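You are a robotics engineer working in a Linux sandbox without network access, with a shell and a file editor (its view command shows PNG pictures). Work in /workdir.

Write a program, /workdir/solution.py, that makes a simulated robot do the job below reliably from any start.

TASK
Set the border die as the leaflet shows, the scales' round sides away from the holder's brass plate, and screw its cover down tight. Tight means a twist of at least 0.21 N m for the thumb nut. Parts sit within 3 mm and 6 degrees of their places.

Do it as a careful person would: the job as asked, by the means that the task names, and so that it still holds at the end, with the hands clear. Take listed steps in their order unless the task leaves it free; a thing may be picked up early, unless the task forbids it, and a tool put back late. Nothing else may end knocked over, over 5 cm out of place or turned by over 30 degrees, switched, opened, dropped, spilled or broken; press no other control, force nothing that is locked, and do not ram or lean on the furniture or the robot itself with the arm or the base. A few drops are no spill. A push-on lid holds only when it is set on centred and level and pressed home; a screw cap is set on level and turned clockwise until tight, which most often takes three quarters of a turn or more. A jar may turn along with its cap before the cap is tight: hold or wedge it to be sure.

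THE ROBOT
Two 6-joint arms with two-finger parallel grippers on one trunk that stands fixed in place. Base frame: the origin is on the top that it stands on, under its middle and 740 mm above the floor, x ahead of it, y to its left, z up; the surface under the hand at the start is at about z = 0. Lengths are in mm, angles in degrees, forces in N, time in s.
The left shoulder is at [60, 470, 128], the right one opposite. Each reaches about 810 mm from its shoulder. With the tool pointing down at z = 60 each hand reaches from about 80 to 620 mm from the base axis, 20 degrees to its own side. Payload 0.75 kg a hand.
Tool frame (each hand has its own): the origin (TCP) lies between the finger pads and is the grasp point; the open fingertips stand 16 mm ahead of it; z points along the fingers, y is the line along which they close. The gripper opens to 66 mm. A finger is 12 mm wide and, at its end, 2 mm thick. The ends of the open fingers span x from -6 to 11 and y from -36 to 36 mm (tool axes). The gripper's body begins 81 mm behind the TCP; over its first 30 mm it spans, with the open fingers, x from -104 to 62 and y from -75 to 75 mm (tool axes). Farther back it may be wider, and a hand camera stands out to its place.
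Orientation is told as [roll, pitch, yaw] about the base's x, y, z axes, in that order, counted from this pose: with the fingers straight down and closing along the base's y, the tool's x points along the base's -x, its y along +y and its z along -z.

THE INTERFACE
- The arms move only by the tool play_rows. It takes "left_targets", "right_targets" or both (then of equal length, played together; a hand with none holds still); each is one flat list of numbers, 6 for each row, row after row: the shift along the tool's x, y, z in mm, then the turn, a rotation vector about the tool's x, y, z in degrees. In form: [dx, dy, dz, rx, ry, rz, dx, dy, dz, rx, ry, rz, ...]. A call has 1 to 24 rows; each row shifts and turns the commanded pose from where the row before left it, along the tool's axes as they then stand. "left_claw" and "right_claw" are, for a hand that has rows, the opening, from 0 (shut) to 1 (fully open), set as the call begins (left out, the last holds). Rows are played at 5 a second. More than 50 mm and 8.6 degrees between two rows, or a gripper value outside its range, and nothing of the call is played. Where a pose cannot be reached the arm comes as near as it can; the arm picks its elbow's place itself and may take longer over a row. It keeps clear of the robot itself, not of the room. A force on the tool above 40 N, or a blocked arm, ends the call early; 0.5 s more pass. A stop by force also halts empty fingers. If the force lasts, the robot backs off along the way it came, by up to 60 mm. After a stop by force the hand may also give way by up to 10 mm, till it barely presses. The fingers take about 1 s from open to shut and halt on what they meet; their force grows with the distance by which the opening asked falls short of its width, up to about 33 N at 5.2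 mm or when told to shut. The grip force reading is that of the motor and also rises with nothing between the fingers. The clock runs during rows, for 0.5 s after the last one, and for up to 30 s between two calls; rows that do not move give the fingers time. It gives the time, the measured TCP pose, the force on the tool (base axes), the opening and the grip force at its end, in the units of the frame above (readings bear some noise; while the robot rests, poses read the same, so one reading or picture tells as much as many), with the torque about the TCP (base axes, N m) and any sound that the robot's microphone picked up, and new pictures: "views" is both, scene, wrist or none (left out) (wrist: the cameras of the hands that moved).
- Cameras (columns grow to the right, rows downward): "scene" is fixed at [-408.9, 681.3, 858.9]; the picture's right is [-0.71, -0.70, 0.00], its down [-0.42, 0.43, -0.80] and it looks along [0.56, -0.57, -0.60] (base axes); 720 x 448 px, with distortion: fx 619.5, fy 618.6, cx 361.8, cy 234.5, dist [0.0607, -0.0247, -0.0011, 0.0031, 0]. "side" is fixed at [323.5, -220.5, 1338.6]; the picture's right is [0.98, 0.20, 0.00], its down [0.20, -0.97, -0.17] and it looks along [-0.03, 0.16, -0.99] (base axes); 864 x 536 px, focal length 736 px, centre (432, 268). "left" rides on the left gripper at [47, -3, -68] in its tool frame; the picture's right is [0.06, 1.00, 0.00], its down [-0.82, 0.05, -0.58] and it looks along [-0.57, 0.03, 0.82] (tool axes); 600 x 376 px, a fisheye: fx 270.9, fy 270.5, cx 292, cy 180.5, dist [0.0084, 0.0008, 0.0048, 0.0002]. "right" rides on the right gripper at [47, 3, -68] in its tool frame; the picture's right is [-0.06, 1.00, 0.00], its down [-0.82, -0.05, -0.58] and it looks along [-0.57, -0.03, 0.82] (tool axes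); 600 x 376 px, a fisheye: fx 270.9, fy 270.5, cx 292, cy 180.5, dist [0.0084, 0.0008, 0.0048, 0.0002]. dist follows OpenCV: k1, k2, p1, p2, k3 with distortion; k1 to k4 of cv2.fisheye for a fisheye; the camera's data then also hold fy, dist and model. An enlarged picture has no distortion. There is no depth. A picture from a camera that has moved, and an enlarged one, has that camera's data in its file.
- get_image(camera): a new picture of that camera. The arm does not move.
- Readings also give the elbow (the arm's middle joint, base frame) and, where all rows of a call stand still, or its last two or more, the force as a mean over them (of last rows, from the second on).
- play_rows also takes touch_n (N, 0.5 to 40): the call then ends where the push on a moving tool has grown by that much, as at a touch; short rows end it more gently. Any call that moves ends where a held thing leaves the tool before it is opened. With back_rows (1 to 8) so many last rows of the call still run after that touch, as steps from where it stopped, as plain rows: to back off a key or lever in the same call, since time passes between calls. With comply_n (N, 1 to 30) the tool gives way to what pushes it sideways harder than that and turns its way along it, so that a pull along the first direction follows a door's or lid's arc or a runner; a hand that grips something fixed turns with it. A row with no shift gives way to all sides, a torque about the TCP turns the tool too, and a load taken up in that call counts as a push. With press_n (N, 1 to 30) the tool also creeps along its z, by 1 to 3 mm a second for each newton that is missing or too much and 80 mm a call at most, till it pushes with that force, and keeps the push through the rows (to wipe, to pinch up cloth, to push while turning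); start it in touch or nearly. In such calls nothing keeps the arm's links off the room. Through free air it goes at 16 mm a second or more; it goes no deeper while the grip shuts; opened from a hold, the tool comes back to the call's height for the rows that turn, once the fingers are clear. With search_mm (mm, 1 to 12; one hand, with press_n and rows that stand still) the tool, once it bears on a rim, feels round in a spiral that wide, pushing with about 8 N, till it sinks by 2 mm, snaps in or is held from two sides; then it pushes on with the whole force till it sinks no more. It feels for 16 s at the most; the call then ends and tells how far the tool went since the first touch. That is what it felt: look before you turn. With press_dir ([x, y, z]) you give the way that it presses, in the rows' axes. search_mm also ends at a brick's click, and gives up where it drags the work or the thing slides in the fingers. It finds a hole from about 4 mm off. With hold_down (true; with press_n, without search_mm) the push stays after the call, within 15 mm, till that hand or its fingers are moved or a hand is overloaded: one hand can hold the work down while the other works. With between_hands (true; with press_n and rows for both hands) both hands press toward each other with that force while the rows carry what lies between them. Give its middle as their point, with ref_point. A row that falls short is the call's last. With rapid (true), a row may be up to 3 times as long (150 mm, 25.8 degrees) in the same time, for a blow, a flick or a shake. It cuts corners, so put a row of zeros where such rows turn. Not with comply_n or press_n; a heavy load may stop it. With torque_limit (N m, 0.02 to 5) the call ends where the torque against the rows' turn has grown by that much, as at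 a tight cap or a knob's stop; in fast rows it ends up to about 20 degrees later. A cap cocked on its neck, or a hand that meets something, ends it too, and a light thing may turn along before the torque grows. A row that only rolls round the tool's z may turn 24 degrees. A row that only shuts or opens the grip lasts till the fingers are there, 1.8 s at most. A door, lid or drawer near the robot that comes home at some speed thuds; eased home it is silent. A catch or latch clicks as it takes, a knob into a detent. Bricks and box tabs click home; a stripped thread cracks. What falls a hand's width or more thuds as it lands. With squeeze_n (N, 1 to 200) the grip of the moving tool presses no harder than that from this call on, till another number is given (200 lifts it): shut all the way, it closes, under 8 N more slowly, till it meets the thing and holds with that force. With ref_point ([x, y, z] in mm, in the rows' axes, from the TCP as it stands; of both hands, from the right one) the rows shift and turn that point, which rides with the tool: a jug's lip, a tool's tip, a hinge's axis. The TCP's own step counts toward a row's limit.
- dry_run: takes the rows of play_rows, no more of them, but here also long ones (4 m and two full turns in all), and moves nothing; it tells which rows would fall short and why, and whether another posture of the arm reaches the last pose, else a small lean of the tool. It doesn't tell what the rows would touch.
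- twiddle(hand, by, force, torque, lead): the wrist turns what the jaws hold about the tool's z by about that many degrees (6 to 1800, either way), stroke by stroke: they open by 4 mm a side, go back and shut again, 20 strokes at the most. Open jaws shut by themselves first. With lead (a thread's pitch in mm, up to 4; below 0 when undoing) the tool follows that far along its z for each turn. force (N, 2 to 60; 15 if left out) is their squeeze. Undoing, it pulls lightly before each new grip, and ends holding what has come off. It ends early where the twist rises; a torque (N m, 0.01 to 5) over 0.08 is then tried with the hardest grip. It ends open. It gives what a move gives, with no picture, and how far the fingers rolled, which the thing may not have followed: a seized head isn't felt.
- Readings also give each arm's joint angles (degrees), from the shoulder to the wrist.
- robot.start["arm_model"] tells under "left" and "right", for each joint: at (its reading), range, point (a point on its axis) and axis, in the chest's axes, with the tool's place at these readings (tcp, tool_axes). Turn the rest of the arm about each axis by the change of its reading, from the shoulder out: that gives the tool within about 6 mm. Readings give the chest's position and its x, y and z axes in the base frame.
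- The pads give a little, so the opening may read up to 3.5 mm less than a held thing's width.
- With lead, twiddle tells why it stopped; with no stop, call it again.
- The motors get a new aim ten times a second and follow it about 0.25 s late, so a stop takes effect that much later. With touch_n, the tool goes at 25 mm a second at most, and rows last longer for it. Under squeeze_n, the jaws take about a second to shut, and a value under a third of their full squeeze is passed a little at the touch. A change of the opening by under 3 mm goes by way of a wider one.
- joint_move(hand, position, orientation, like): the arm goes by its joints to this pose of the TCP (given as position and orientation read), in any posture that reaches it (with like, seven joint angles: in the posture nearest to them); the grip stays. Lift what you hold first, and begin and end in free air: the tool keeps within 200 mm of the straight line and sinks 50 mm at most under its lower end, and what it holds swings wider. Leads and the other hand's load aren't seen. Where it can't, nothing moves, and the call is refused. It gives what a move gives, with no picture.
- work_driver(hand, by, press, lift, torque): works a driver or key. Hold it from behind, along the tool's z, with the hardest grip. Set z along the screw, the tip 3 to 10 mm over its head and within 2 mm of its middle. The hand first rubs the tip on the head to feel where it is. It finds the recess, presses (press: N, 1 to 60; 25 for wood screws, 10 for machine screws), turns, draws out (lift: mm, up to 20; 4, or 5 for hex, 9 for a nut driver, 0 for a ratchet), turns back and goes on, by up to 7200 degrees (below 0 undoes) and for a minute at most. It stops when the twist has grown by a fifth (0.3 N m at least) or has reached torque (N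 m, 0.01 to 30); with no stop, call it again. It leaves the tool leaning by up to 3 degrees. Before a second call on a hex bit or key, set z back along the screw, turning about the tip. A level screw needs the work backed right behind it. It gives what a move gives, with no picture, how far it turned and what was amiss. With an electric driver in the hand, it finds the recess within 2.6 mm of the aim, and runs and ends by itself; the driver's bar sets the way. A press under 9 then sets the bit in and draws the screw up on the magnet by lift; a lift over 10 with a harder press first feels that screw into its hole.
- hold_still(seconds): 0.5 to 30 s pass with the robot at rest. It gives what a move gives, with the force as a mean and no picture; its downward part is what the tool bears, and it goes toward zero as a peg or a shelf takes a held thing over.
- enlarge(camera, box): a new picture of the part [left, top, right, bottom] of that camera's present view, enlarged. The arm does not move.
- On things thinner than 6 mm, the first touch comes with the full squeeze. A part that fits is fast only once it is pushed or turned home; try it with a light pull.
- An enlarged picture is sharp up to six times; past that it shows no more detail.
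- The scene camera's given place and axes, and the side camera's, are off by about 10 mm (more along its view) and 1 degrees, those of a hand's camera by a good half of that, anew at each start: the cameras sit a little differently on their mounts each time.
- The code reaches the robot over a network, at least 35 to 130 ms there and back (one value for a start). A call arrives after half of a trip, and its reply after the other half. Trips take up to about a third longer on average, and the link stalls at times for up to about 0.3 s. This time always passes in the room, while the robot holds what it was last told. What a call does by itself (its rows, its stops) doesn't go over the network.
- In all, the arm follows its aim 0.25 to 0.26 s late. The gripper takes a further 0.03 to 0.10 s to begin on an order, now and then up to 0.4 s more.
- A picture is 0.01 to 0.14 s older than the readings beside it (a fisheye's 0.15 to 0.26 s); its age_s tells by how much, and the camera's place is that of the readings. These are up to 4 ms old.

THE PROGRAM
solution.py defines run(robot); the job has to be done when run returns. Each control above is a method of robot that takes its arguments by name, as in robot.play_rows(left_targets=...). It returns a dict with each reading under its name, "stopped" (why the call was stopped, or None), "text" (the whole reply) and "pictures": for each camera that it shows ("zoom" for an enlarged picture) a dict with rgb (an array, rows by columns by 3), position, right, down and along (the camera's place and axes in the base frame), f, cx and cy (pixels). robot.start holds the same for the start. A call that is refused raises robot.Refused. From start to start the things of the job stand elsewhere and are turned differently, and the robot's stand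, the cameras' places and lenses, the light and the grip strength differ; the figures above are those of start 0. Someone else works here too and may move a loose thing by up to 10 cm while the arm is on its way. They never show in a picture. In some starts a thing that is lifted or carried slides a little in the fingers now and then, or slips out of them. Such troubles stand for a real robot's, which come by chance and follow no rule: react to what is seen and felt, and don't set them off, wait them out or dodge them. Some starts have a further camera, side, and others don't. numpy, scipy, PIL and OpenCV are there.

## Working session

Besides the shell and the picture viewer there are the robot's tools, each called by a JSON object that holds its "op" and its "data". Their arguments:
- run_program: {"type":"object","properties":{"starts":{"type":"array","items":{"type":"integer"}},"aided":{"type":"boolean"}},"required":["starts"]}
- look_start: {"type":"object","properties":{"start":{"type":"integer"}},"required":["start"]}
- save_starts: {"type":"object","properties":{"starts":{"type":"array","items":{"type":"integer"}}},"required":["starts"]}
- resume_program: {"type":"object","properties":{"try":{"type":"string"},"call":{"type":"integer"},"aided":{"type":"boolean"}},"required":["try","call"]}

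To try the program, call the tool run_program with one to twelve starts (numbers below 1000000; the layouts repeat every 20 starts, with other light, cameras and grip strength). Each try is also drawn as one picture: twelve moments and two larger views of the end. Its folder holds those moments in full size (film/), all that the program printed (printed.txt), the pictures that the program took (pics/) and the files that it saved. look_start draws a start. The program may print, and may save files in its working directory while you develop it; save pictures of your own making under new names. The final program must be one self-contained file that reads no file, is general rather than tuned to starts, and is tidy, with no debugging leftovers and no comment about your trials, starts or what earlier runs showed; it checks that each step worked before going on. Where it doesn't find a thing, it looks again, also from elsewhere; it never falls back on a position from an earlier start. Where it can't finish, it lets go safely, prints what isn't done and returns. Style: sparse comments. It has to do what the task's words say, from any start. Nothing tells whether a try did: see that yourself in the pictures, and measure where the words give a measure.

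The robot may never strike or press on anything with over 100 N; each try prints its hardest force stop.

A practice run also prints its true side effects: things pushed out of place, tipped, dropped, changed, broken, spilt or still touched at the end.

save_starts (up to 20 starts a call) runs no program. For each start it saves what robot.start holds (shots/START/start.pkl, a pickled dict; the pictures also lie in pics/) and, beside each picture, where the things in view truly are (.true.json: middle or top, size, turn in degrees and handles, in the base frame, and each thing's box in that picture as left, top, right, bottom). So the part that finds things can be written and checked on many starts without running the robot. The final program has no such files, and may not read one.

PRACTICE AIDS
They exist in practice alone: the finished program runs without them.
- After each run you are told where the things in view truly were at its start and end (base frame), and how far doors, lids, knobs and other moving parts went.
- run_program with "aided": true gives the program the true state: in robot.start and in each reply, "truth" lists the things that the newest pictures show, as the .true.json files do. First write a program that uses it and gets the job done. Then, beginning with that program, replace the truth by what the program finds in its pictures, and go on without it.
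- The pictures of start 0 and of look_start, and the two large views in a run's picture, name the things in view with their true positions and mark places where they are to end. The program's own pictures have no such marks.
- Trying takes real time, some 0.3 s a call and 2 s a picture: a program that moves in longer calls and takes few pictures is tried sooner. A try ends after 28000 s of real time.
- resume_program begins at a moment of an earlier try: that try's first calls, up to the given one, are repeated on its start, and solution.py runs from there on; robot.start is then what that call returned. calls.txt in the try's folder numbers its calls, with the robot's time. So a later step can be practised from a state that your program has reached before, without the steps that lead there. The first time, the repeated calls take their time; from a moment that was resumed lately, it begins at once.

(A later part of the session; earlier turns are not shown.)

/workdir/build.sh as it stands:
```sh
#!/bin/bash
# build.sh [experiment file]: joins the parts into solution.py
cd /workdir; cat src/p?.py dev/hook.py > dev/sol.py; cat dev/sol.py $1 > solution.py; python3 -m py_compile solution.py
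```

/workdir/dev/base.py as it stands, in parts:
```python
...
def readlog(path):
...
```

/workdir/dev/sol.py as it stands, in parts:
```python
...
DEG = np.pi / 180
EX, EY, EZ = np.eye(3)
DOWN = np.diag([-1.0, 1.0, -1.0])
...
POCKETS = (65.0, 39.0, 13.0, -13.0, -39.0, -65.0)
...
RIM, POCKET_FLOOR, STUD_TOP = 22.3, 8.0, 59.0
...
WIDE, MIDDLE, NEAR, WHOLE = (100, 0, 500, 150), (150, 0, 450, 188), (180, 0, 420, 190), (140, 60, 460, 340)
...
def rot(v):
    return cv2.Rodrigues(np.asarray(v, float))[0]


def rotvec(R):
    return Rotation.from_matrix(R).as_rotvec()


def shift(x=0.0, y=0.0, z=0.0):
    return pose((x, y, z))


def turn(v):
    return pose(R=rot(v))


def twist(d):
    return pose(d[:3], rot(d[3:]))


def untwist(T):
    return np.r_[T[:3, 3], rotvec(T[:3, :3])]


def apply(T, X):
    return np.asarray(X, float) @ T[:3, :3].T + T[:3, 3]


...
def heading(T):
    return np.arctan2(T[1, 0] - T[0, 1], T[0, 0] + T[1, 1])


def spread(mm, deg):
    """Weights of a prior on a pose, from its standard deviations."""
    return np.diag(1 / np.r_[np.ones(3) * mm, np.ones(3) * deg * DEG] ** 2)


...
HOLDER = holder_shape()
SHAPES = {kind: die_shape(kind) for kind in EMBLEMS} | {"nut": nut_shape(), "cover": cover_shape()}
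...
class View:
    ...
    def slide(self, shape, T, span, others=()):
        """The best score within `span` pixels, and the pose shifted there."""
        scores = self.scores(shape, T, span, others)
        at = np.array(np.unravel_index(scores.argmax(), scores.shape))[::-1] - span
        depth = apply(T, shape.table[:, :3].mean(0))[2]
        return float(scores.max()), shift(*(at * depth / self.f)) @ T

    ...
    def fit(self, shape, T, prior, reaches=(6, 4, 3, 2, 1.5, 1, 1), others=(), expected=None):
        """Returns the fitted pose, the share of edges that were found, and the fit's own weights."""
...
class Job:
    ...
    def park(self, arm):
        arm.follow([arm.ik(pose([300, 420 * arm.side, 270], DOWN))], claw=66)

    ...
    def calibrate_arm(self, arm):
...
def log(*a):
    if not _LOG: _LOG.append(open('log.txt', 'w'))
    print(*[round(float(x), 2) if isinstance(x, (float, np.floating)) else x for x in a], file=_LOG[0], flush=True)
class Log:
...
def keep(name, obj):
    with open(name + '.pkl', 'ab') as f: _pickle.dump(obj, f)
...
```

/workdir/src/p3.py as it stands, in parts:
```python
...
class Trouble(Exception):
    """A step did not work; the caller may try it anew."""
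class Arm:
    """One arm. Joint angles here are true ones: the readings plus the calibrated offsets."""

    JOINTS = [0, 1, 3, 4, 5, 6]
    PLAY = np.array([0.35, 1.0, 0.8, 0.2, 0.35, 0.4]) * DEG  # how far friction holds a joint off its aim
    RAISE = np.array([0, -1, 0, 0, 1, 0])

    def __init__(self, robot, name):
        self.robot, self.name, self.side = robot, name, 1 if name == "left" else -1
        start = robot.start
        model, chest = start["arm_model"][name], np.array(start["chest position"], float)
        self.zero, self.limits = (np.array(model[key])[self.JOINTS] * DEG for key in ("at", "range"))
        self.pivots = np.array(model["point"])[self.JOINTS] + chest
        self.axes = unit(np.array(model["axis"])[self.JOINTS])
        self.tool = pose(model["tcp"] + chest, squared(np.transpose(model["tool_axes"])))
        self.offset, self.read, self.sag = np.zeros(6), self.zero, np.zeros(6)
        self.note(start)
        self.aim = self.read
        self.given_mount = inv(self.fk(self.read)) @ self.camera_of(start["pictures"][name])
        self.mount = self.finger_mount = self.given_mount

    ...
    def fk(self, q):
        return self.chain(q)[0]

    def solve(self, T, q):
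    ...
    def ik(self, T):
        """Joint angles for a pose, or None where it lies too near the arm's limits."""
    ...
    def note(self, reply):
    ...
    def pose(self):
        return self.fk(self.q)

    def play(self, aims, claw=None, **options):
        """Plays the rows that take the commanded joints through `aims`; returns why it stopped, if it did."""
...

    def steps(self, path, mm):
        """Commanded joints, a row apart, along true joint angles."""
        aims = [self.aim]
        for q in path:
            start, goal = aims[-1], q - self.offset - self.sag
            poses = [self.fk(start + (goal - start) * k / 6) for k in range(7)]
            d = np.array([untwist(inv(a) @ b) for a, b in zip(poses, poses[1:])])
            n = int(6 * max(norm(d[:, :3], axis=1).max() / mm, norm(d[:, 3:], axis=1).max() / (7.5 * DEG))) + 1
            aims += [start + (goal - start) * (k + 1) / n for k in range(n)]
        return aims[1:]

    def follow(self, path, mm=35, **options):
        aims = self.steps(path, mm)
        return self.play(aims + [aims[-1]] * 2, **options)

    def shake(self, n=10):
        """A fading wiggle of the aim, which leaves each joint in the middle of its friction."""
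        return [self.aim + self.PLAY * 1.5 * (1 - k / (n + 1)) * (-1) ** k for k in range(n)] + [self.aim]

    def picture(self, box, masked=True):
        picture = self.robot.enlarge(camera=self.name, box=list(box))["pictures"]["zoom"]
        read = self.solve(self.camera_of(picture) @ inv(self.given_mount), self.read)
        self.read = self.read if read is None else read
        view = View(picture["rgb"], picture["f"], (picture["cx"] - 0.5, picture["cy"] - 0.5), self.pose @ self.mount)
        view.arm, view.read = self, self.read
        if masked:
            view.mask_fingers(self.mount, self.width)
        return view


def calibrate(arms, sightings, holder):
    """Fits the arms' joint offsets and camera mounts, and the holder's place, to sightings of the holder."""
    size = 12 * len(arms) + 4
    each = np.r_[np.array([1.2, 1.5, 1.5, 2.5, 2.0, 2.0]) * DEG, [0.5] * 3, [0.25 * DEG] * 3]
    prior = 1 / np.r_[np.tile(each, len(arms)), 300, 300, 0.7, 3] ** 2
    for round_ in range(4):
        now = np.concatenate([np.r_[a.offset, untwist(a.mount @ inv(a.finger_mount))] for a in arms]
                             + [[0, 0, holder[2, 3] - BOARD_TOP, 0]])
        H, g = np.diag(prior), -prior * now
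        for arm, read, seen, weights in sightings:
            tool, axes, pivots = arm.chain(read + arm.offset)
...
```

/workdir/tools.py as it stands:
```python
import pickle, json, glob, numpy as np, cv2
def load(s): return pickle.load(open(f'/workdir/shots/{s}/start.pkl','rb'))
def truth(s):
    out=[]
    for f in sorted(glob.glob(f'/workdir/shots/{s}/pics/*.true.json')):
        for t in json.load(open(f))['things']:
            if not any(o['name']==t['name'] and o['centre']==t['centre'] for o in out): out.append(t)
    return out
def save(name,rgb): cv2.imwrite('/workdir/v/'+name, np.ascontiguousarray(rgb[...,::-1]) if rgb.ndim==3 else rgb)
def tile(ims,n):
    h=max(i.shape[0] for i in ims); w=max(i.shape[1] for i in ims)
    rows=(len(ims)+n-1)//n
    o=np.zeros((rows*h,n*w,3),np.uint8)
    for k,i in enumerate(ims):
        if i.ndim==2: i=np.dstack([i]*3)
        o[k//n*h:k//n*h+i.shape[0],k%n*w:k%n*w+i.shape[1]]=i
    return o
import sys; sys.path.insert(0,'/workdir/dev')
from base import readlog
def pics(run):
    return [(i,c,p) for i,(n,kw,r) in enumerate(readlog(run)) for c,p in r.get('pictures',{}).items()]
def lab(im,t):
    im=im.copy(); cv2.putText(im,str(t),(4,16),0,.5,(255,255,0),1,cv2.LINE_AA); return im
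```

```bash
cd /workdir; cat runs/009*/log.txt | sed 's/  */ /g'
```

```text
sag after sync [-0.06 1.27 0.67 0.14 -0.5 0.13]
still [-0.06 1.27 0.67 0.14 -0.5 0.13]
still [-0.07 1.25 0.71 0.14 -0.52 0.12]
still [-0.06 1.24 0.72 0.14 -0.52 0.13]
still [-0.05 1.2 0.78 0.14 -0.55 0.14]
still [-0.06 1.18 0.81 0.14 -0.56 0.13]
still [-0.05 1.17 0.81 0.14 -0.55 0.14]
still [-0.05 1.15 0.85 0.14 -0.56 0.14]
still [-0.05 1.15 0.85 0.14 -0.56 0.14]
hold [-0.05 1.12 0.88 0.14 -0.57 0.14]
hold [-0.06 1.1 0.86 0.14 -0.52 0.13]
hold [-0.05 1.09 0.86 0.14 -0.51 0.14]
hold [-0.06 1.06 0.88 0.14 -0.51 0.13]
1 [[ 0.2 0.4 0.6 0.8 1. 1.2 1.4 1.6 1.4 1.2 1. 0.8 0.6 0.4 0.2 0. -0.2 -0.4 -0.6 -0.8 -1. -1.2 -1.4 -1.6 ]
 [ 0.99 1.01 1.03 1.19 1.54 1.52 2.04 2.08 2.05 2.08 2.1 2.08 2.04 2.05 2.04 2.06 1.65 1.6 1.56 1.3 1.19 0.69 0.61 0.53]
 [ 0.87 0.82 0.81 0.8 0.64 0.71 0.63 0.59 0.66 0.49 0.44 0.46 0.49 0.43 0.43 0.35 0.4 0.45 0.45 0.42 0.49 0.38 0.34 0.44]
 [ 0.21 0.09 -0.14 -0.29 -0.04 -0.31 0.06 -0.17 -0.12 0.38 -0.04 0.19 0.2 0.33 0.12 0.31 -0.21 -0.16 0.19 0.06 0.1 -0.13 -0.01 0.28]]
2 [[ 0.16 0.32 0.48 0.64 0.8 0.96 1.12 1.28 1.12 0.96 0.8 0.64 0.48 0.32 0.16 0. -0.16 -0.32 -0.48 -0.64 -0.8 -0.96 -1.12 -1.28]
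 [ 0.71 0.67 0.67 0.74 0.72 0.75 0.71 0.76 0.76 0.78 0.77 0.72 0.86 0.88 0.89 0.9 0.89 0.9 0.93 0.98 0.96 0.96 0.93 0.91]
 [ 0.36 0.55 0.73 0.63 1.07 1.18 1.31 1.52 1.54 1.53 1.59 1.46 1.15 1.05 1.08 0.67 0.63 0.55 0.09 -0.04 -0.01 0.01 -0.04 -0.32]
 [ 0.23 -0.06 -0.24 0.02 -0.32 0.04 -0.19 -0.22 -0.24 -0.11 0.06 0.1 0.28 -0.31 -0.14 0.27 -0.22 -0.07 0.28 -0.22 -0.23 0.11 -0.04 -0.1 ]]
4 [[ 0.07 0.14 0.21 0.28 0.35 0.42 0.49 0.56 0.49 0.42 0.35 0.28 0.21 0.14 0.07 0. -0.07 -0.14 -0.21 -0.28 -0.35 -0.42 -0.49 -0.56]
 [ 0.95 0.97 0.94 0.93 0.89 0.98 0.96 0.92 0.92 0.91 0.91 0.93 0.94 0.94 0.96 0.96 0.98 0.96 0.94 0.94 0.95 0.95 0.97 0.94]
 [ 0.21 0.19 0.29 0.34 0.6 0.5 0.54 0.6 0.6 0.62 0.62 0.58 0.57 0.57 0.53 0.52 0.47 0.49 0.51 0.51 0.48 0.5 0.47 0.51]
 [-0.03 0.01 -0.07 -0.1 -0.24 0.3 0.29 0.22 0.22 0.21 0.21 0.22 0.23 0.23 0.25 0.26 0.34 0.3 -0.33 -0.33 -0.45 -0.47 -0.37 -0.6 ]]
updown [ 0.01 1.02 -0.35 0.11 0.18 0.2 ] [294.9 29.1 122.9]
updown [0.01 0.9 0.08 0.11 0.09 0.2 ] [294.3 30.4 121.7]
updown [ 0.02 0.9 0.12 0.07 -0.08 0.22] [294.5 30. 121.5]
updown [ 0.02 1. 0.25 0.06 -0.09 0.22] [294.3 30.5 120. ]
updown [ 0. 0.98 -0.1 0.11 0.2 0.2 ] [294.5 30.1 122. ]
updown [-0.02 0.97 -0.21 0.07 0.19 0.18] [295. 29.8 122.7]
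updown [-0. 1.02 0.21 0.06 -0.07 0.2 ] [294.5 30.5 120. ]
updown [-0.04 0.99 0.05 0.11 0.03 0.15] [294.8 30.3 121.1]
```

```bash
cd /workdir; python3 - <<'E'
s=open('src/p3.py').read()
s=s.replace("""    PLAY = np.array([0.35, 1.0, 0.8, 0.2, 0.35, 0.4]) * DEG  # how far friction holds a joint off its aim
""","")
s=s.replace("""        self.note(start)
""","""        self.lag = np.array([0.3, 0.75, 0.3, 0.1, 0.2, 0.2]) * DEG  # how far friction holds a joint off its aim
        self.note(start)
""")
a=s.index("    def steps(self, path, mm):"); b=s.index("    def picture(self, box")
s=s[:a]+'''    def steps(self, path, mm):
        """Commanded joints, a row apart, along true joint angles; each joint is led by its lag."""
        aims, last = [self.aim], self.q
        for q in path:
            lead = self.lag * np.tanh((q - last) / (0.2 * self.lag))
            start, goal, last = aims[-1], q - self.offset - self.sag + lead, q
            poses = [self.fk(start + (goal - start) * k / 6) for k in range(7)]
            d = np.array([untwist(inv(a) @ b) for a, b in zip(poses, poses[1:])])
            n = int(6 * max(norm(d[:, :3], axis=1).max() / mm, norm(d[:, 3:], axis=1).max() / (7.5 * DEG))) + 1
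            aims += [start + (goal - start) * (k + 1) / n for k in range(n)]
        return aims[1:]

    def follow(self, path, mm=35, learn=0.5, **options):
        aims, rest = self.steps(path, mm), path[-1] - self.offset - self.sag
        stopped = self.play(aims + [aims[-1]] * 2 + [(aims[-1] + rest) / 2, rest], **options)
        if not stopped:
            self.sag = self.sag + learn * (self.q - path[-1])
        return stopped

    def line(self, goal, start=None):
        """Joint angles along a straight way."""
        start = self.pose if start is None else start
        d, path = untwist(inv(start) @ goal), [self.q]
        n = int(max(norm(d[:3]) / 12, norm(d[3:]) / (6 * DEG))) + 1
        for k in range(n):
            path.append(self.solve(start @ twist(d * (k + 1) / n), path[-1]))
            if path[-1] is None:
                raise Trouble("a pose is out of reach")
        return path[1:]

    def settle(self, goal, across, along=2.0, point=(0, 0, 0), rounds=6):
        """Corrects the pose in free air until a point of the tool is near enough to its place."""
        for _ in range(rounds):
            error = apply(self.pose, point) - apply(goal, point)
            log("   settle", error, rotvec(self.pose[:3, :3] @ goal[:3, :3].T) / DEG)
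            if norm(error[:2]) < across and abs(error[2]) < along and norm(untwist(inv(goal) @ self.pose)[3:]) < 0.5 * DEG:
                break
            self.follow(self.line(goal), 10)

    def sync(self):
        """Gives the robot's aim outright, since a stop or a push leaves it at a place that is not told."""
        T, like = self.fk(self.aim), np.insert(self.aim, 2, 0) / DEG
        angles = Rotation.from_matrix(T[:3, :3] @ DOWN).as_euler("xyz", degrees=True)
        self.note(self.robot.joint_move(hand=self.name, position=T[:3, 3].tolist(), orientation=angles.tolist(),
                                        like=like.tolist()))

    def measure_friction(self):
        self.sync()
        centre, behind = self.aim, []
        for sign in (1, -1, 1, -1):
            self.play([centre + sign * 1.8 * DEG * k for k in (0, 0.3, 0.55, 0.75, 0.9, 1, 1, 1)])
            behind.append(self.aim - self.read)
        self.sag = -np.mean(behind, axis=0)
        self.lag = (self.lag + 2 * np.clip([1, -1, 1, -1] @ np.array(behind) / 4, 0.1 * DEG, 1.6 * DEG)) / 3
        log("friction", self.name, np.array(behind) / DEG, self.sag / DEG, self.lag / DEG)

    def grip(self, width, **options):
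        self.play([self.aim] * 2, claw=width, **options)

'''+s[b:]
open('src/p3.py','w').write(s)
E
cat > dev/x3.py <<'E'
def brief(r): return [l for l in r['text'].split('\n') if not l.startswith(('right_','chest','truth','left_elbow','left_joint'))]
def run(robot):
    robot=Log(robot); job=Job(robot); a=job.arms[0]
    job.park(job.arms[1]); a.measure_friction(); job.calibrate_arm(a)
    keep('cal',(a.offset,a.mount,a.sag,a.lag,job.holder))
    H=job.holder; log('holder',H[:3,3])
    def U(T): return untwist(T)/[1,1,1,DEG,DEG,DEG]
    def go(T,claw=None):
        up=a.pose.copy(); up[2,3]=max(up[2,3],125); over=T.copy(); over[2,3]=max(T[2,3],125)
        a.follow(a.line(up)+[a.ik(over),a.ik(T)],claw=claw)
    for kind,xy,yaw,k in (('red',(241,171),158,0),('blue',(351,136),83,1),('yellow',(214,217),103,3)):
        S=SHAPES[kind]; P=pose([*xy,12],rot(EZ*yaw*DEG))
        G=pose([0,0,43],rot(EZ*np.pi/2)@DOWN)@shift(x=-3)
        if kind!='red' or 0: P=P@turn(EZ*-np.pi)
        if a.ik(P@G) is None: P=P@turn(EZ*-np.pi); flip=1
        else: flip=0
        go(P@G@shift(z=-55),claw=45); v=a.picture(NEAR)
        for spin in (0,1,2,3):
            _,T=v.slide(S,inv(v.pose)@P@turn(EZ*spin*np.pi/2),40); T,ql,W=v.fit(S,T,spread([8,8,8],[2,2,15]))
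            log(kind,flip,spin,ql,U(inv(P@turn(EZ*spin*np.pi/2))@v.pose@T))
            if spin==0: P2=v.pose@T
        P=pose(P2[:3,3],rot(EZ*heading(P2)))
        a.settle(P@G@shift(z=-35),1.5); a.follow(a.line(P@G),10,touch_n=8); a.settle(P@G,1.2)
        a.grip(0); log('grip',a.width,a.reply['left_gripper_force'],U(inv(P@G)@a.pose))
        a.follow(a.line(shift(z=60)@a.pose),20); a.sync()
        v=a.picture(NEAR); _,T=v.slide(S,inv(a.mount)@inv(G),25); T,ql,W=v.fit(S,T,spread(3,4)); held=a.mount@T; log('held',ql,U(G@held))
        goal=H@shift(0,POCKETS[k],RIM+4)
        go(goal@inv(held)); a.settle(goal@inv(held),1.5)
        for it in range(2):
            v=a.picture(WIDE); T,ql,W=v.fit(S,inv(a.mount)@held,spread(3,4)); held=a.mount@T
            _,Th=v.slide(HOLDER,inv(v.pose)@H,10,[(S,T)]); Th,qh,W=v.fit(HOLDER,Th,spread(3,1),others=[(S,T)]); Hl=v.pose@Th
            log('over',ql,U(G@held),qh,U(inv(H)@Hl),'rel',U(inv(Hl@shift(0,POCKETS[k],RIM))@v.pose@T))
            if it==0: a.settle(Hl@shift(0,POCKETS[k],RIM+3)@inv(held),.6,1.5,held[:3,3])
        a.play([a.aim]*3,press_n=10,search_mm=3); log(*brief(a.reply)); log('after',U(inv(Hl@shift(0,POCKETS[k],0))@a.pose@held))
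        a.aim=a.read-a.sag
        v=a.picture(WIDE); T,ql,W=v.fit(S,inv(a.mount)@held,spread(3,4)); log('slid',ql,U(inv(held)@a.mount@T))
        a.grip(28); log('open',U(inv(Hl@shift(0,POCKETS[k],0))@a.pose@held))
        a.follow(a.line(shift(z=50)@a.pose),12,learn=0); log('desync',(a.read-a.aim-a.sag)/DEG); a.sync()
        v=a.picture(WIDE); _,Th=v.slide(HOLDER,inv(v.pose)@H,10); Th,qh,W=v.fit(HOLDER,Th,spread(3,1))
        _,T=v.slide(S,Th@shift(0,POCKETS[k],8),15,[(HOLDER,Th)]); T,ql,W=v.fit(S,T,spread(5,3),others=[(HOLDER,Th)]); log('set',qh,ql,U(inv(Th@shift(0,POCKETS[k],0))@T))
E
./build.sh dev/x3.py
```

```text
(no output)
```

{"op": "run_program", "data": {"starts": [4], "aided": true}}

```text
start 4: the program ran to its end; ended at 183 s after 88 calls; force stops 0; side effects: none; picture: runs/010_start4/film.png
truly, at the start (base frame, mm): red scale die middle [211.0, -77.0, 35.0], turned 126.0 degrees; blue ring die middle [351.0, 136.0, 35.0], turned -7.0 degrees; green star die middle [436.0, -185.0, 35.0], turned 121.0 degrees; yellow diamond die middle [214.0, 217.0, 35.0], turned 103.0 degrees; blue ring die middle [328.0, -188.0, 35.0], turned 164.0 degrees; red scale die middle [241.0, 171.0, 35.0], turned 68.0 degrees; slotted cover middle [402.0, 30.0, 25.0], turned -90.0 degrees; thumb nut middle [355.0, 210.0, 25.0], turned -145.0 degrees; thumb nut middle [454.0, -258.0, 13.0], turned 102.0 degrees; die holder middle [294.0, 30.0, 42.0], turned -90.0 degrees; cream work board middle [320.0, 30.0, 10.0], turned -90.0 degrees; tumbler middle [306.0, -413.0, 29.0], turned -90.0 degrees; tumbler middle [306.0, -332.0, 29.0], turned -90.0 degrees; border die leaflet middle [575.0, 73.0, 133.0], turned -93.0 degrees; tumbler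 middle [306.0, -494.0, 29.0], turned -90.0 degrees; tumbler middle [225.0, -413.0, 29.0], turned -90.0 degrees
truly, at the end (base frame, mm): red scale die middle [211.0, -77.0, 35.0], turned 126.0 degrees; blue ring die middle [291.0, 78.0, 45.0], turned 89.0 degrees; green star die middle [436.0, -185.0, 35.0], turned 121.0 degrees; yellow diamond die middle [213.0, 218.0, 35.0], turned 102.0 degrees; blue ring die middle [328.0, -188.0, 35.0], turned 164.0 degrees; red scale die middle [291.0, 104.0, 45.0], turned -91.0 degrees; slotted cover middle [402.0, 30.0, 25.0], turned -90.0 degrees; thumb nut middle [355.0, 210.0, 25.0], turned -145.0 degrees; thumb nut middle [454.0, -258.0, 13.0], turned 102.0 degrees; die holder middle [289.0, 39.0, 42.0], turned -91.0 degrees; cream work board middle [320.0, 30.0, 10.0], turned -90.0 degrees; tumbler middle [306.0, -413.0, 29.0], turned -90.0 degrees; tumbler middle [306.0, -494.0, 29.0], turned -90.0 degrees; tumbler middle [225.0, -413.0, 29.0], turned -90.0 degrees; tumbler middle [306.0, -332.0, 29.0], turned -90.0 degrees; tumbler middle [225.0, -494.0, 29.0], turned -90.0 degrees
```

```bash
cd /workdir; cat runs/010*/log.txt | sed 's/  */ /g' | cut -c1-900
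```

```text
friction left [[ 0.21 -0.42 -0.17 0.06 0.27 0.06]
 [-0.33 -1.93 -1.34 -0.35 0.18 -0.41]
 [ 0.18 -0.51 -0.09 0.25 0.18 -0.02]
 [-0.2 -1.91 -0.68 -0.4 0.22 -0.08]] [ 0.04 1.2 0.57 0.11 -0.21 0.11] [0.25 0.74 0.39 0.21 0.13 0.15]
 [pic 8]
mount left 0.97 [ 46.06 -7.44 -70.92 -0.48 -0.46 1.46] [ 51.88 -2.98 -77.25] [-0.15 0.45 -0.11]
 [pic 9]
holder 0.89
 [pic 11]
track 0.9 [ 0.44 0.52 0.17 -0.02 1.14 0.15]
 [pic 13]
track 0.91 [-1.28 -0.63 0.11 0.17 -0.15 -0.04]
 [pic 15]
track 0.93 [ 0.79 0.37 0.78 -0.08 0.38 0.2 ]
 [pic 17]
track 0.94 [ 0.41 0.02 -0.24 -0.16 0.1 -0.22]
 [pic 19]
track 0.85 [-0.12 1.38 0.22 0.02 0.58 0.17]
holder [301.17 36.58 12.1 ]
 [pic 22]
red 0 0 0.86 [-1.29 -6.52 -0.37 0.21 0.29 0.12]
red 0 1 0.74 [-6.41 1.19 1.04 0.17 -1.27 -0.12]
red 0 2 0.75 [ 1.19 6.37 1.01 -1.34 -0.17 -0.18]
red 0 3 0.74 [ 6.42 -1.18 0.77 -0.12 1.11 -0.13]
 settle [-4.21 -4.64 20.73] [-0.22 -0.02 0.2 ]
 settle [-0.78 1.69 0.43] [ 0.33 0. -0.23]
 settle [ 0.09 -0.21 0.01] [-0.02 -0.08 -0.04]
 settle [-0.36 -0.36 0.21] [ 0.03 0.1 -0.2 ]
grip 15.4 19.6 [-0.82 0.58 -0.22 -0.1 -0.11 0.2 ]
 [pic 29]
held 0.87 [-0.47 -0.77 -0.9 -0.09 0.39 -0.22]
 settle [-0.19 -0.65 -2.53] [ 0.18 0.39 -0.01]
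 settle [ 0.3 0.13 -1.8 ] [-0. 0.09 -0.12]
 [pic 33]
over 0.89 [-0.52 -1.05 -1.23 -0.97 0.4 0.15] 0.86 [ 0.24 0.8 0.43 -0.05 0.11 0.07] rel [ 0.23 0.78 2.01 -0.79 0.03 0.22]
 settle [ 0.22 0.78 -1. ] [-0.79 0.03 0.22]
 settle [ 0.63 1.12 -0.92] [0.18 0.11 0.03]
 settle [ 0.53 1.38 -0.71] [0.27 0. 0.23]
 settle [ 0.2 -0.55 -0.4 ] [-0.12 -0.11 0.01]
 [pic 37]
over 0.9 [-0.85 -1.21 -1.52 -1.41 0.91 0.38] 0.87 [ 0.07 0.86 0.22 -0.14 0.28 0.06] rel [ 0.13 1.06 2.72 -0.43 0.3 0.29]
 [38 stopped: stopped in row 3 (left hand): it sank and bears again, or is held from two sides; the commanded pose is now the measured one]
t: 76.5 left_position: [292.4, 101.2, 63.8] left_orientation: [0.4, 2.5, 93.1] left_force: [0.4, 0.0, 3.1] left_mean force: [1.25, -1.14, 7.56] left_torque: [0.03, 0.16, -0.08] left_width: 15.4 left_gripper_force: 19.6 left joints allow a turn about the tool's z of: [320.0, -20.0] the left tool went since the first touch: [-2.7, 2.2, -14.0] stopped in row 3 (left hand): it sank and bears again, or is held from two sides; the commanded pose is now the measured one
after [ 0.19 -3.37 6.71 -2.6 -1.17 0.29]
 [pic 39]
slid 0.85 [-0.09 -0.6 1.17 -0.48 0.43 -0.03]
open [ 0.09 -3.47 6.81 -2.61 -1.17 0.29]
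desync [ 0.01 -0.1 0.37 -0.04 0.15 0.08]
 [pic 43]
set 0.85 0.91 [ 0.2 -0.52 8.25 -0.58 -0.14 -0.02]
 [pic 45]
blue 0 0 0.89 [-7.3 4.13 -0.1 0.37 -0.01 0.67]
blue 0 1 0.89 [ 4.13 7.3 -0.09 -0.02 -0.37 0.67]
blue 0 2 0.89 [ 7.3 -4.13 -0.1 -0.37 0.01 0.67]
blue 0 3 0.89 [-4.13 -7.3 -0.09 0.02 0.37 0.67]
 settle [-5.17 -8.96 20.99] [-0.11 -0.08 -0.65]
 settle [-0.39 -1.16 0.95] [-0.14 -0.11 -0.21]
 settle [-1.37 0.21 -0.89] [ 0.09 0.04 -0.17]
 settle [-0.45 -0.87 1.61] [-0.02 -0.06 -0.05]
grip 15.4 20.2 [ 0.16 -0.79 -1.61 0.01 -0.06 0.05]
 [pic 52]
held 0.74 [-0.43 0.81 -2.63 -0.09 0.32 0.63]
 settle [ 1.77 -0.48 -0.12] [-0.02 0.04 0.17]
 settle [ 1.26 0. -1.42] [-0.02 0.05 0.06]
 [pic 55]
over 0.87 [-0.87 0.78 -3.68 -1.37 0.73 0.29] 0.88 [-0.54 1.79 -0.01 0.07 0.35 0.09] rel [ 0.77 1. 1.72 -1.21 0.37 -0.37]
 settle [ 0.75 1.01 -1.29] [-1.21 0.36 -0.36]
 settle [ 0.15 0.45 -0.74] [ 0.21 0.03 -0.09]
 [pic 57]
over 0.89 [-0.44 0.82 -3.84 -1.47 0.16 0.46] 0.88 [ 0.29 0.52 0.21 -0.1 0.02 -0.01] rel [-0.06 3.24 2.26 0.33 -0.16 0.15]
 [58 stopped: stopped in row 3 (left hand): it sank and bears again, or is held from two sides; the commanded pose is now the measured one]
t: 116.3 left_position: [292.5, 73.4, 66.2] left_orientation: [0.7, 1.3, 92.7] left_force: [0.7, -0.2, 1.5] left_mean force: [0.44, -0.36, 7.66] left_torque: [0.06, 0.01, 0.01] left_width: 15.4 left_gripper_force: 20.7 left joints allow a turn about the tool's z of: [320.0, -20.0] the left tool went since the first touch: [-1.8, 0.8, -13.5] stopped in row 3 (left hand): it sank and bears again, or is held from two sides; the commanded pose is now the measured one
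after [ 0.45 -1.99 6.59 -1.55 -1.41 0.23]
 [pic 59]
slid 0.91 [ 0.22 -1.08 1.18 -0.99 -0.21 -0.67]
open [ 0.55 -1.69 6.59 -1.54 -1.4 0.13]
desync [-0.01 0.21 0.24 0.19 -0.16 -0.2 ]
 [pic 63]
set 0.84 0.91 [ 0.44 -0.38 9.55 -0.33 -0.57 -0.09]
 [pic 65]
yellow 0 0 0.88 [-3.66 4.61 0.86 0.46 -0.07 0.57]
yellow 0 1 0.88 [ 4.61 3.66 0.86 -0.07 -0.46 0.57]
yellow 0 2 0.88 [ 3.66 -4.61 0.86 -0.46 0.07 0.57]
yellow 0 3 0.88 [-4.61 -3.66 0.86 0.07 0.46 0.57]
 settle [-4.07 -2.76 22.55] [-0.2 -0.13 -0.26]
 settle [-0.1 -1.08 0.49] [-0.01 -0. -0.12]
 settle [ 0.94 -1.24 -0.59] [-0.23 -0.19 -0.12]
 settle [-0.03 -0.61 1.91] [-0.34 -0.13 -0.1 ]
grip 15.4 19.9 [-0.19 -0.37 -1.92 0.36 -0.14 0.1 ]
 [70 stopped: stopped in row 8 (left hand): the held thing left the tool; the commanded pose is now the measured one]
 [pic 72]
held 0.2 [-2.8 -2.8 -1.29 -1.22 -1.48 -0.52]
 settle [ 0.53 4.47 -2.96] [0.6 0.28 0.08]
 settle [-1.34 -0.4 -1.25] [0.39 0.06 0.1 ]
 [pic 75]
over 0.36 [-1.42 -4.46 -1.48 -1.32 0. -0.48] 0.9 [0.35 0.94 0.17 0.18 0.24 0.04] rel [-0.2 -0.73 2.38 0.09 1.44 0.1 ]
 settle [-0.19 -0.73 -0.62] [0.08 1.44 0.11]
 settle [ 0.39 -0.85 -2.44] [0.03 0.11 0.04]
 settle [ 0.38 -0.61 -0.72] [-0.16 -0. 0.04]
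 settle [ 0.56 -1.09 -0.3 ] [-0.26 -0.11 0.03]
 settle [-0.13 1.95 -0.24] [ 0.44 0.02 -0.03]
 settle [-0.67 -0.06 0.35] [0.03 0.2 0.06]
 [pic 82]
over 0.5 [-1.52 -4.6 -2.25 -2.05 0.95 -0.31] 0.86 [ 0.18 0.89 0.16 0.28 0.07 -0.01] rel [ 0.73 2.1 2.75 -0.73 1.07 0.23]
t: 173.2 left_position: [296.2, 23.3, 38.6] left_orientation: [1.6, 1.5, 93.2] left_force: [-0.3, 1.6, 8.6] left_mean force: [0.26, 0.52, 8.57] left_torque: [0.04, -0.09, 0.02] left_width: 0.0 left_gripper_force: 14.3 left joints allow a turn about the tool's z of: [320.0, -20.0] the left tool went since the first touch: [0.0, -1.2, -3.0]
after [ 2.35 -6.3 -19.63 -2.81 0.13 0.04]
 [pic 84]
slid 0.39 [-0.22 1.47 0.84 -1.01 1.54 -0.12]
open [ -0.31 -6.13 -19.78 -2.62 0.45 -0.25]
desync [-0.01 1.61 0.45 0.08 0.08 -0.58]
 [pic 88]
set 0.64 0.52 [ 0.42 5.98 12.32 2.13 2.48 1.09]
```

```bash
cd /workdir; cat > show.py <<'E'
import sys; from tools import *
run=glob.glob('runs/'+sys.argv[1]+'*')[0]; want=[int(x) for x in sys.argv[2].split(',')]; n=int(sys.argv[3]) if len(sys.argv)>3 else 3
sc=float(sys.argv[4]) if len(sys.argv)>4 else 1
ims=[]
for i,(nm,kw,r) in enumerate(readlog(run)):
    if i in want:
        for c,p in r.get('pictures',{}).items(): ims.append(lab(cv2.resize(p['rgb'],None,fx=sc,fy=sc,interpolation=cv2.INTER_AREA),i))
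save('s.png',tile(ims,n))
E
python3 show.py 010 22,29,37,39,43,63 3 0.8; cat runs/010*/calls.txt | sed -n '36,42p;68,72p'
```

```text
36 66.6 s play_rows
37 66.7 s enlarge
38 76.5 s play_rows
39 76.7 s enlarge
40 77.9 s play_rows
41 80.5 s play_rows
42 81.3 s joint_move
68 132.7 s play_rows
69 134.1 s play_rows
70 136.2 s play_rows
71 137.0 s joint_move
72 137.1 s enlarge
```

View /workdir/v/s.png

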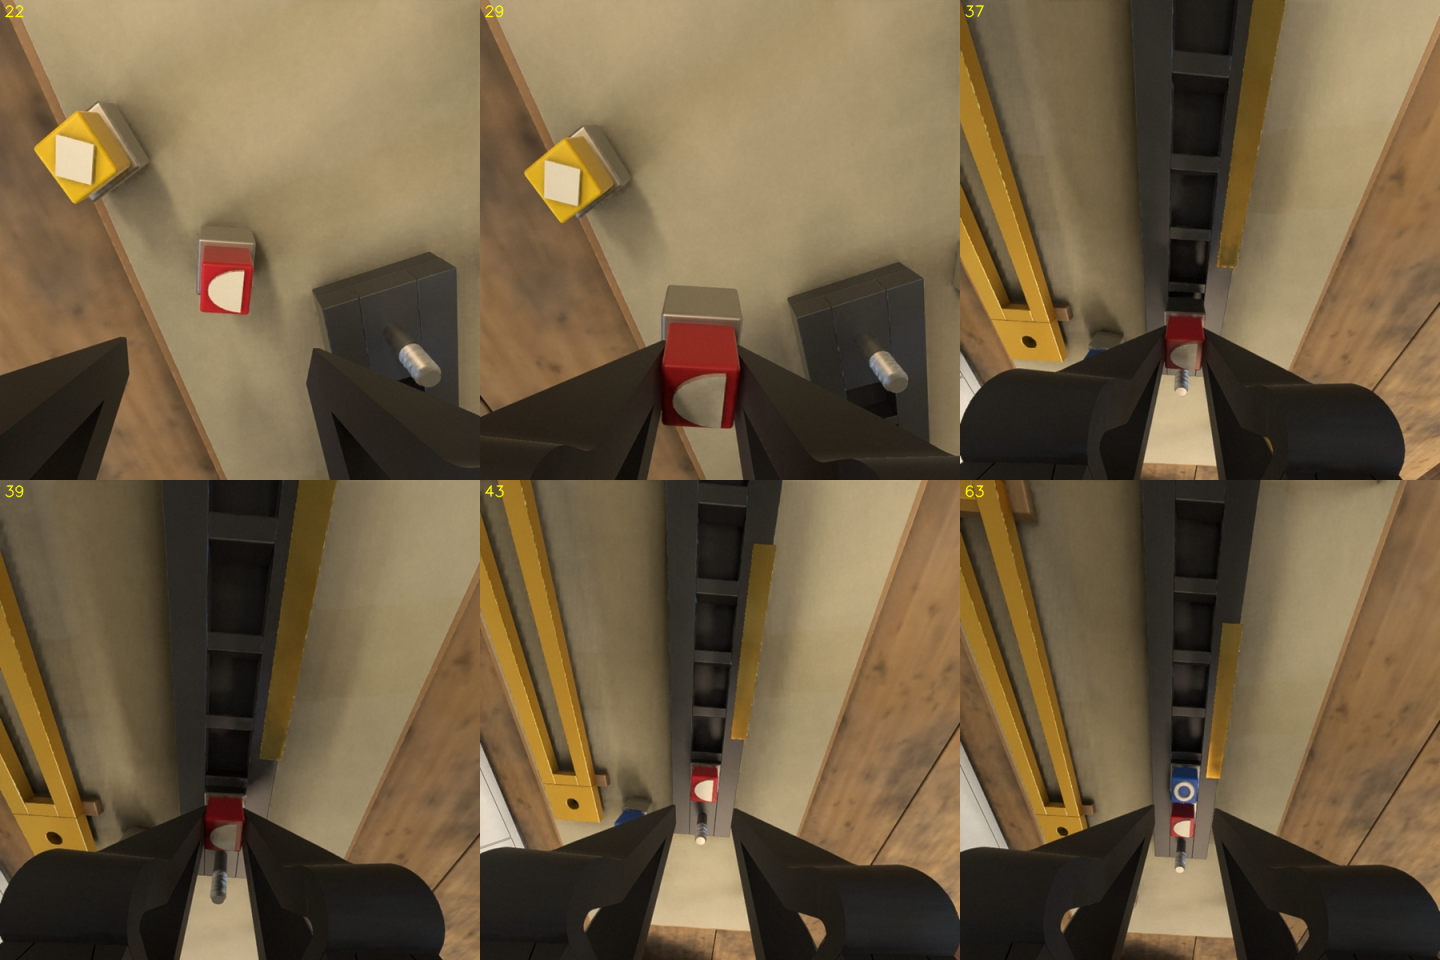

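```bash
cd /workdir; cat > t12.py <<'E'
from tools import *
np.set_printoptions(precision=2,suppress=True,linewidth=200)
ims=[]
for s in range(20):
    st=load(s); im=st['pictures']['left']['rgb']; ims.append(lab(cv2.resize(im,None,fx=.6,fy=.6,interpolation=cv2.INTER_AREA),s))
save('s.png',tile(ims,5))
print(list(st.keys())); print(json.load(open(glob.glob('shots/0/pics/*left.true.json')[0]))['things'][0])
E
python3 t12.py
```

```text
['stopped', 'text', 't', 'left_position', 'left_orientation', 'left_force', 'left_torque', 'left_width', 'left_gripper_force', 'left_joint angles', 'left_elbow', 'right_position', 'right_orientation', 'right_force', 'right_torque', 'right_width', 'right_gripper_force', 'right_joint angles', 'right_elbow', 'chest position', 'chest axes', 'pictures', 'arm_model']
{'name': 'red scale die', 'centre': [186.0, 26.0, 23.0], 'size': [20.0, 20.0, 46.0], 'yaw': -72.0, 'tilt': 0, 'foot_top_z': [0.0, 46.0], 'box': [197, -89, 243, -50]}
```

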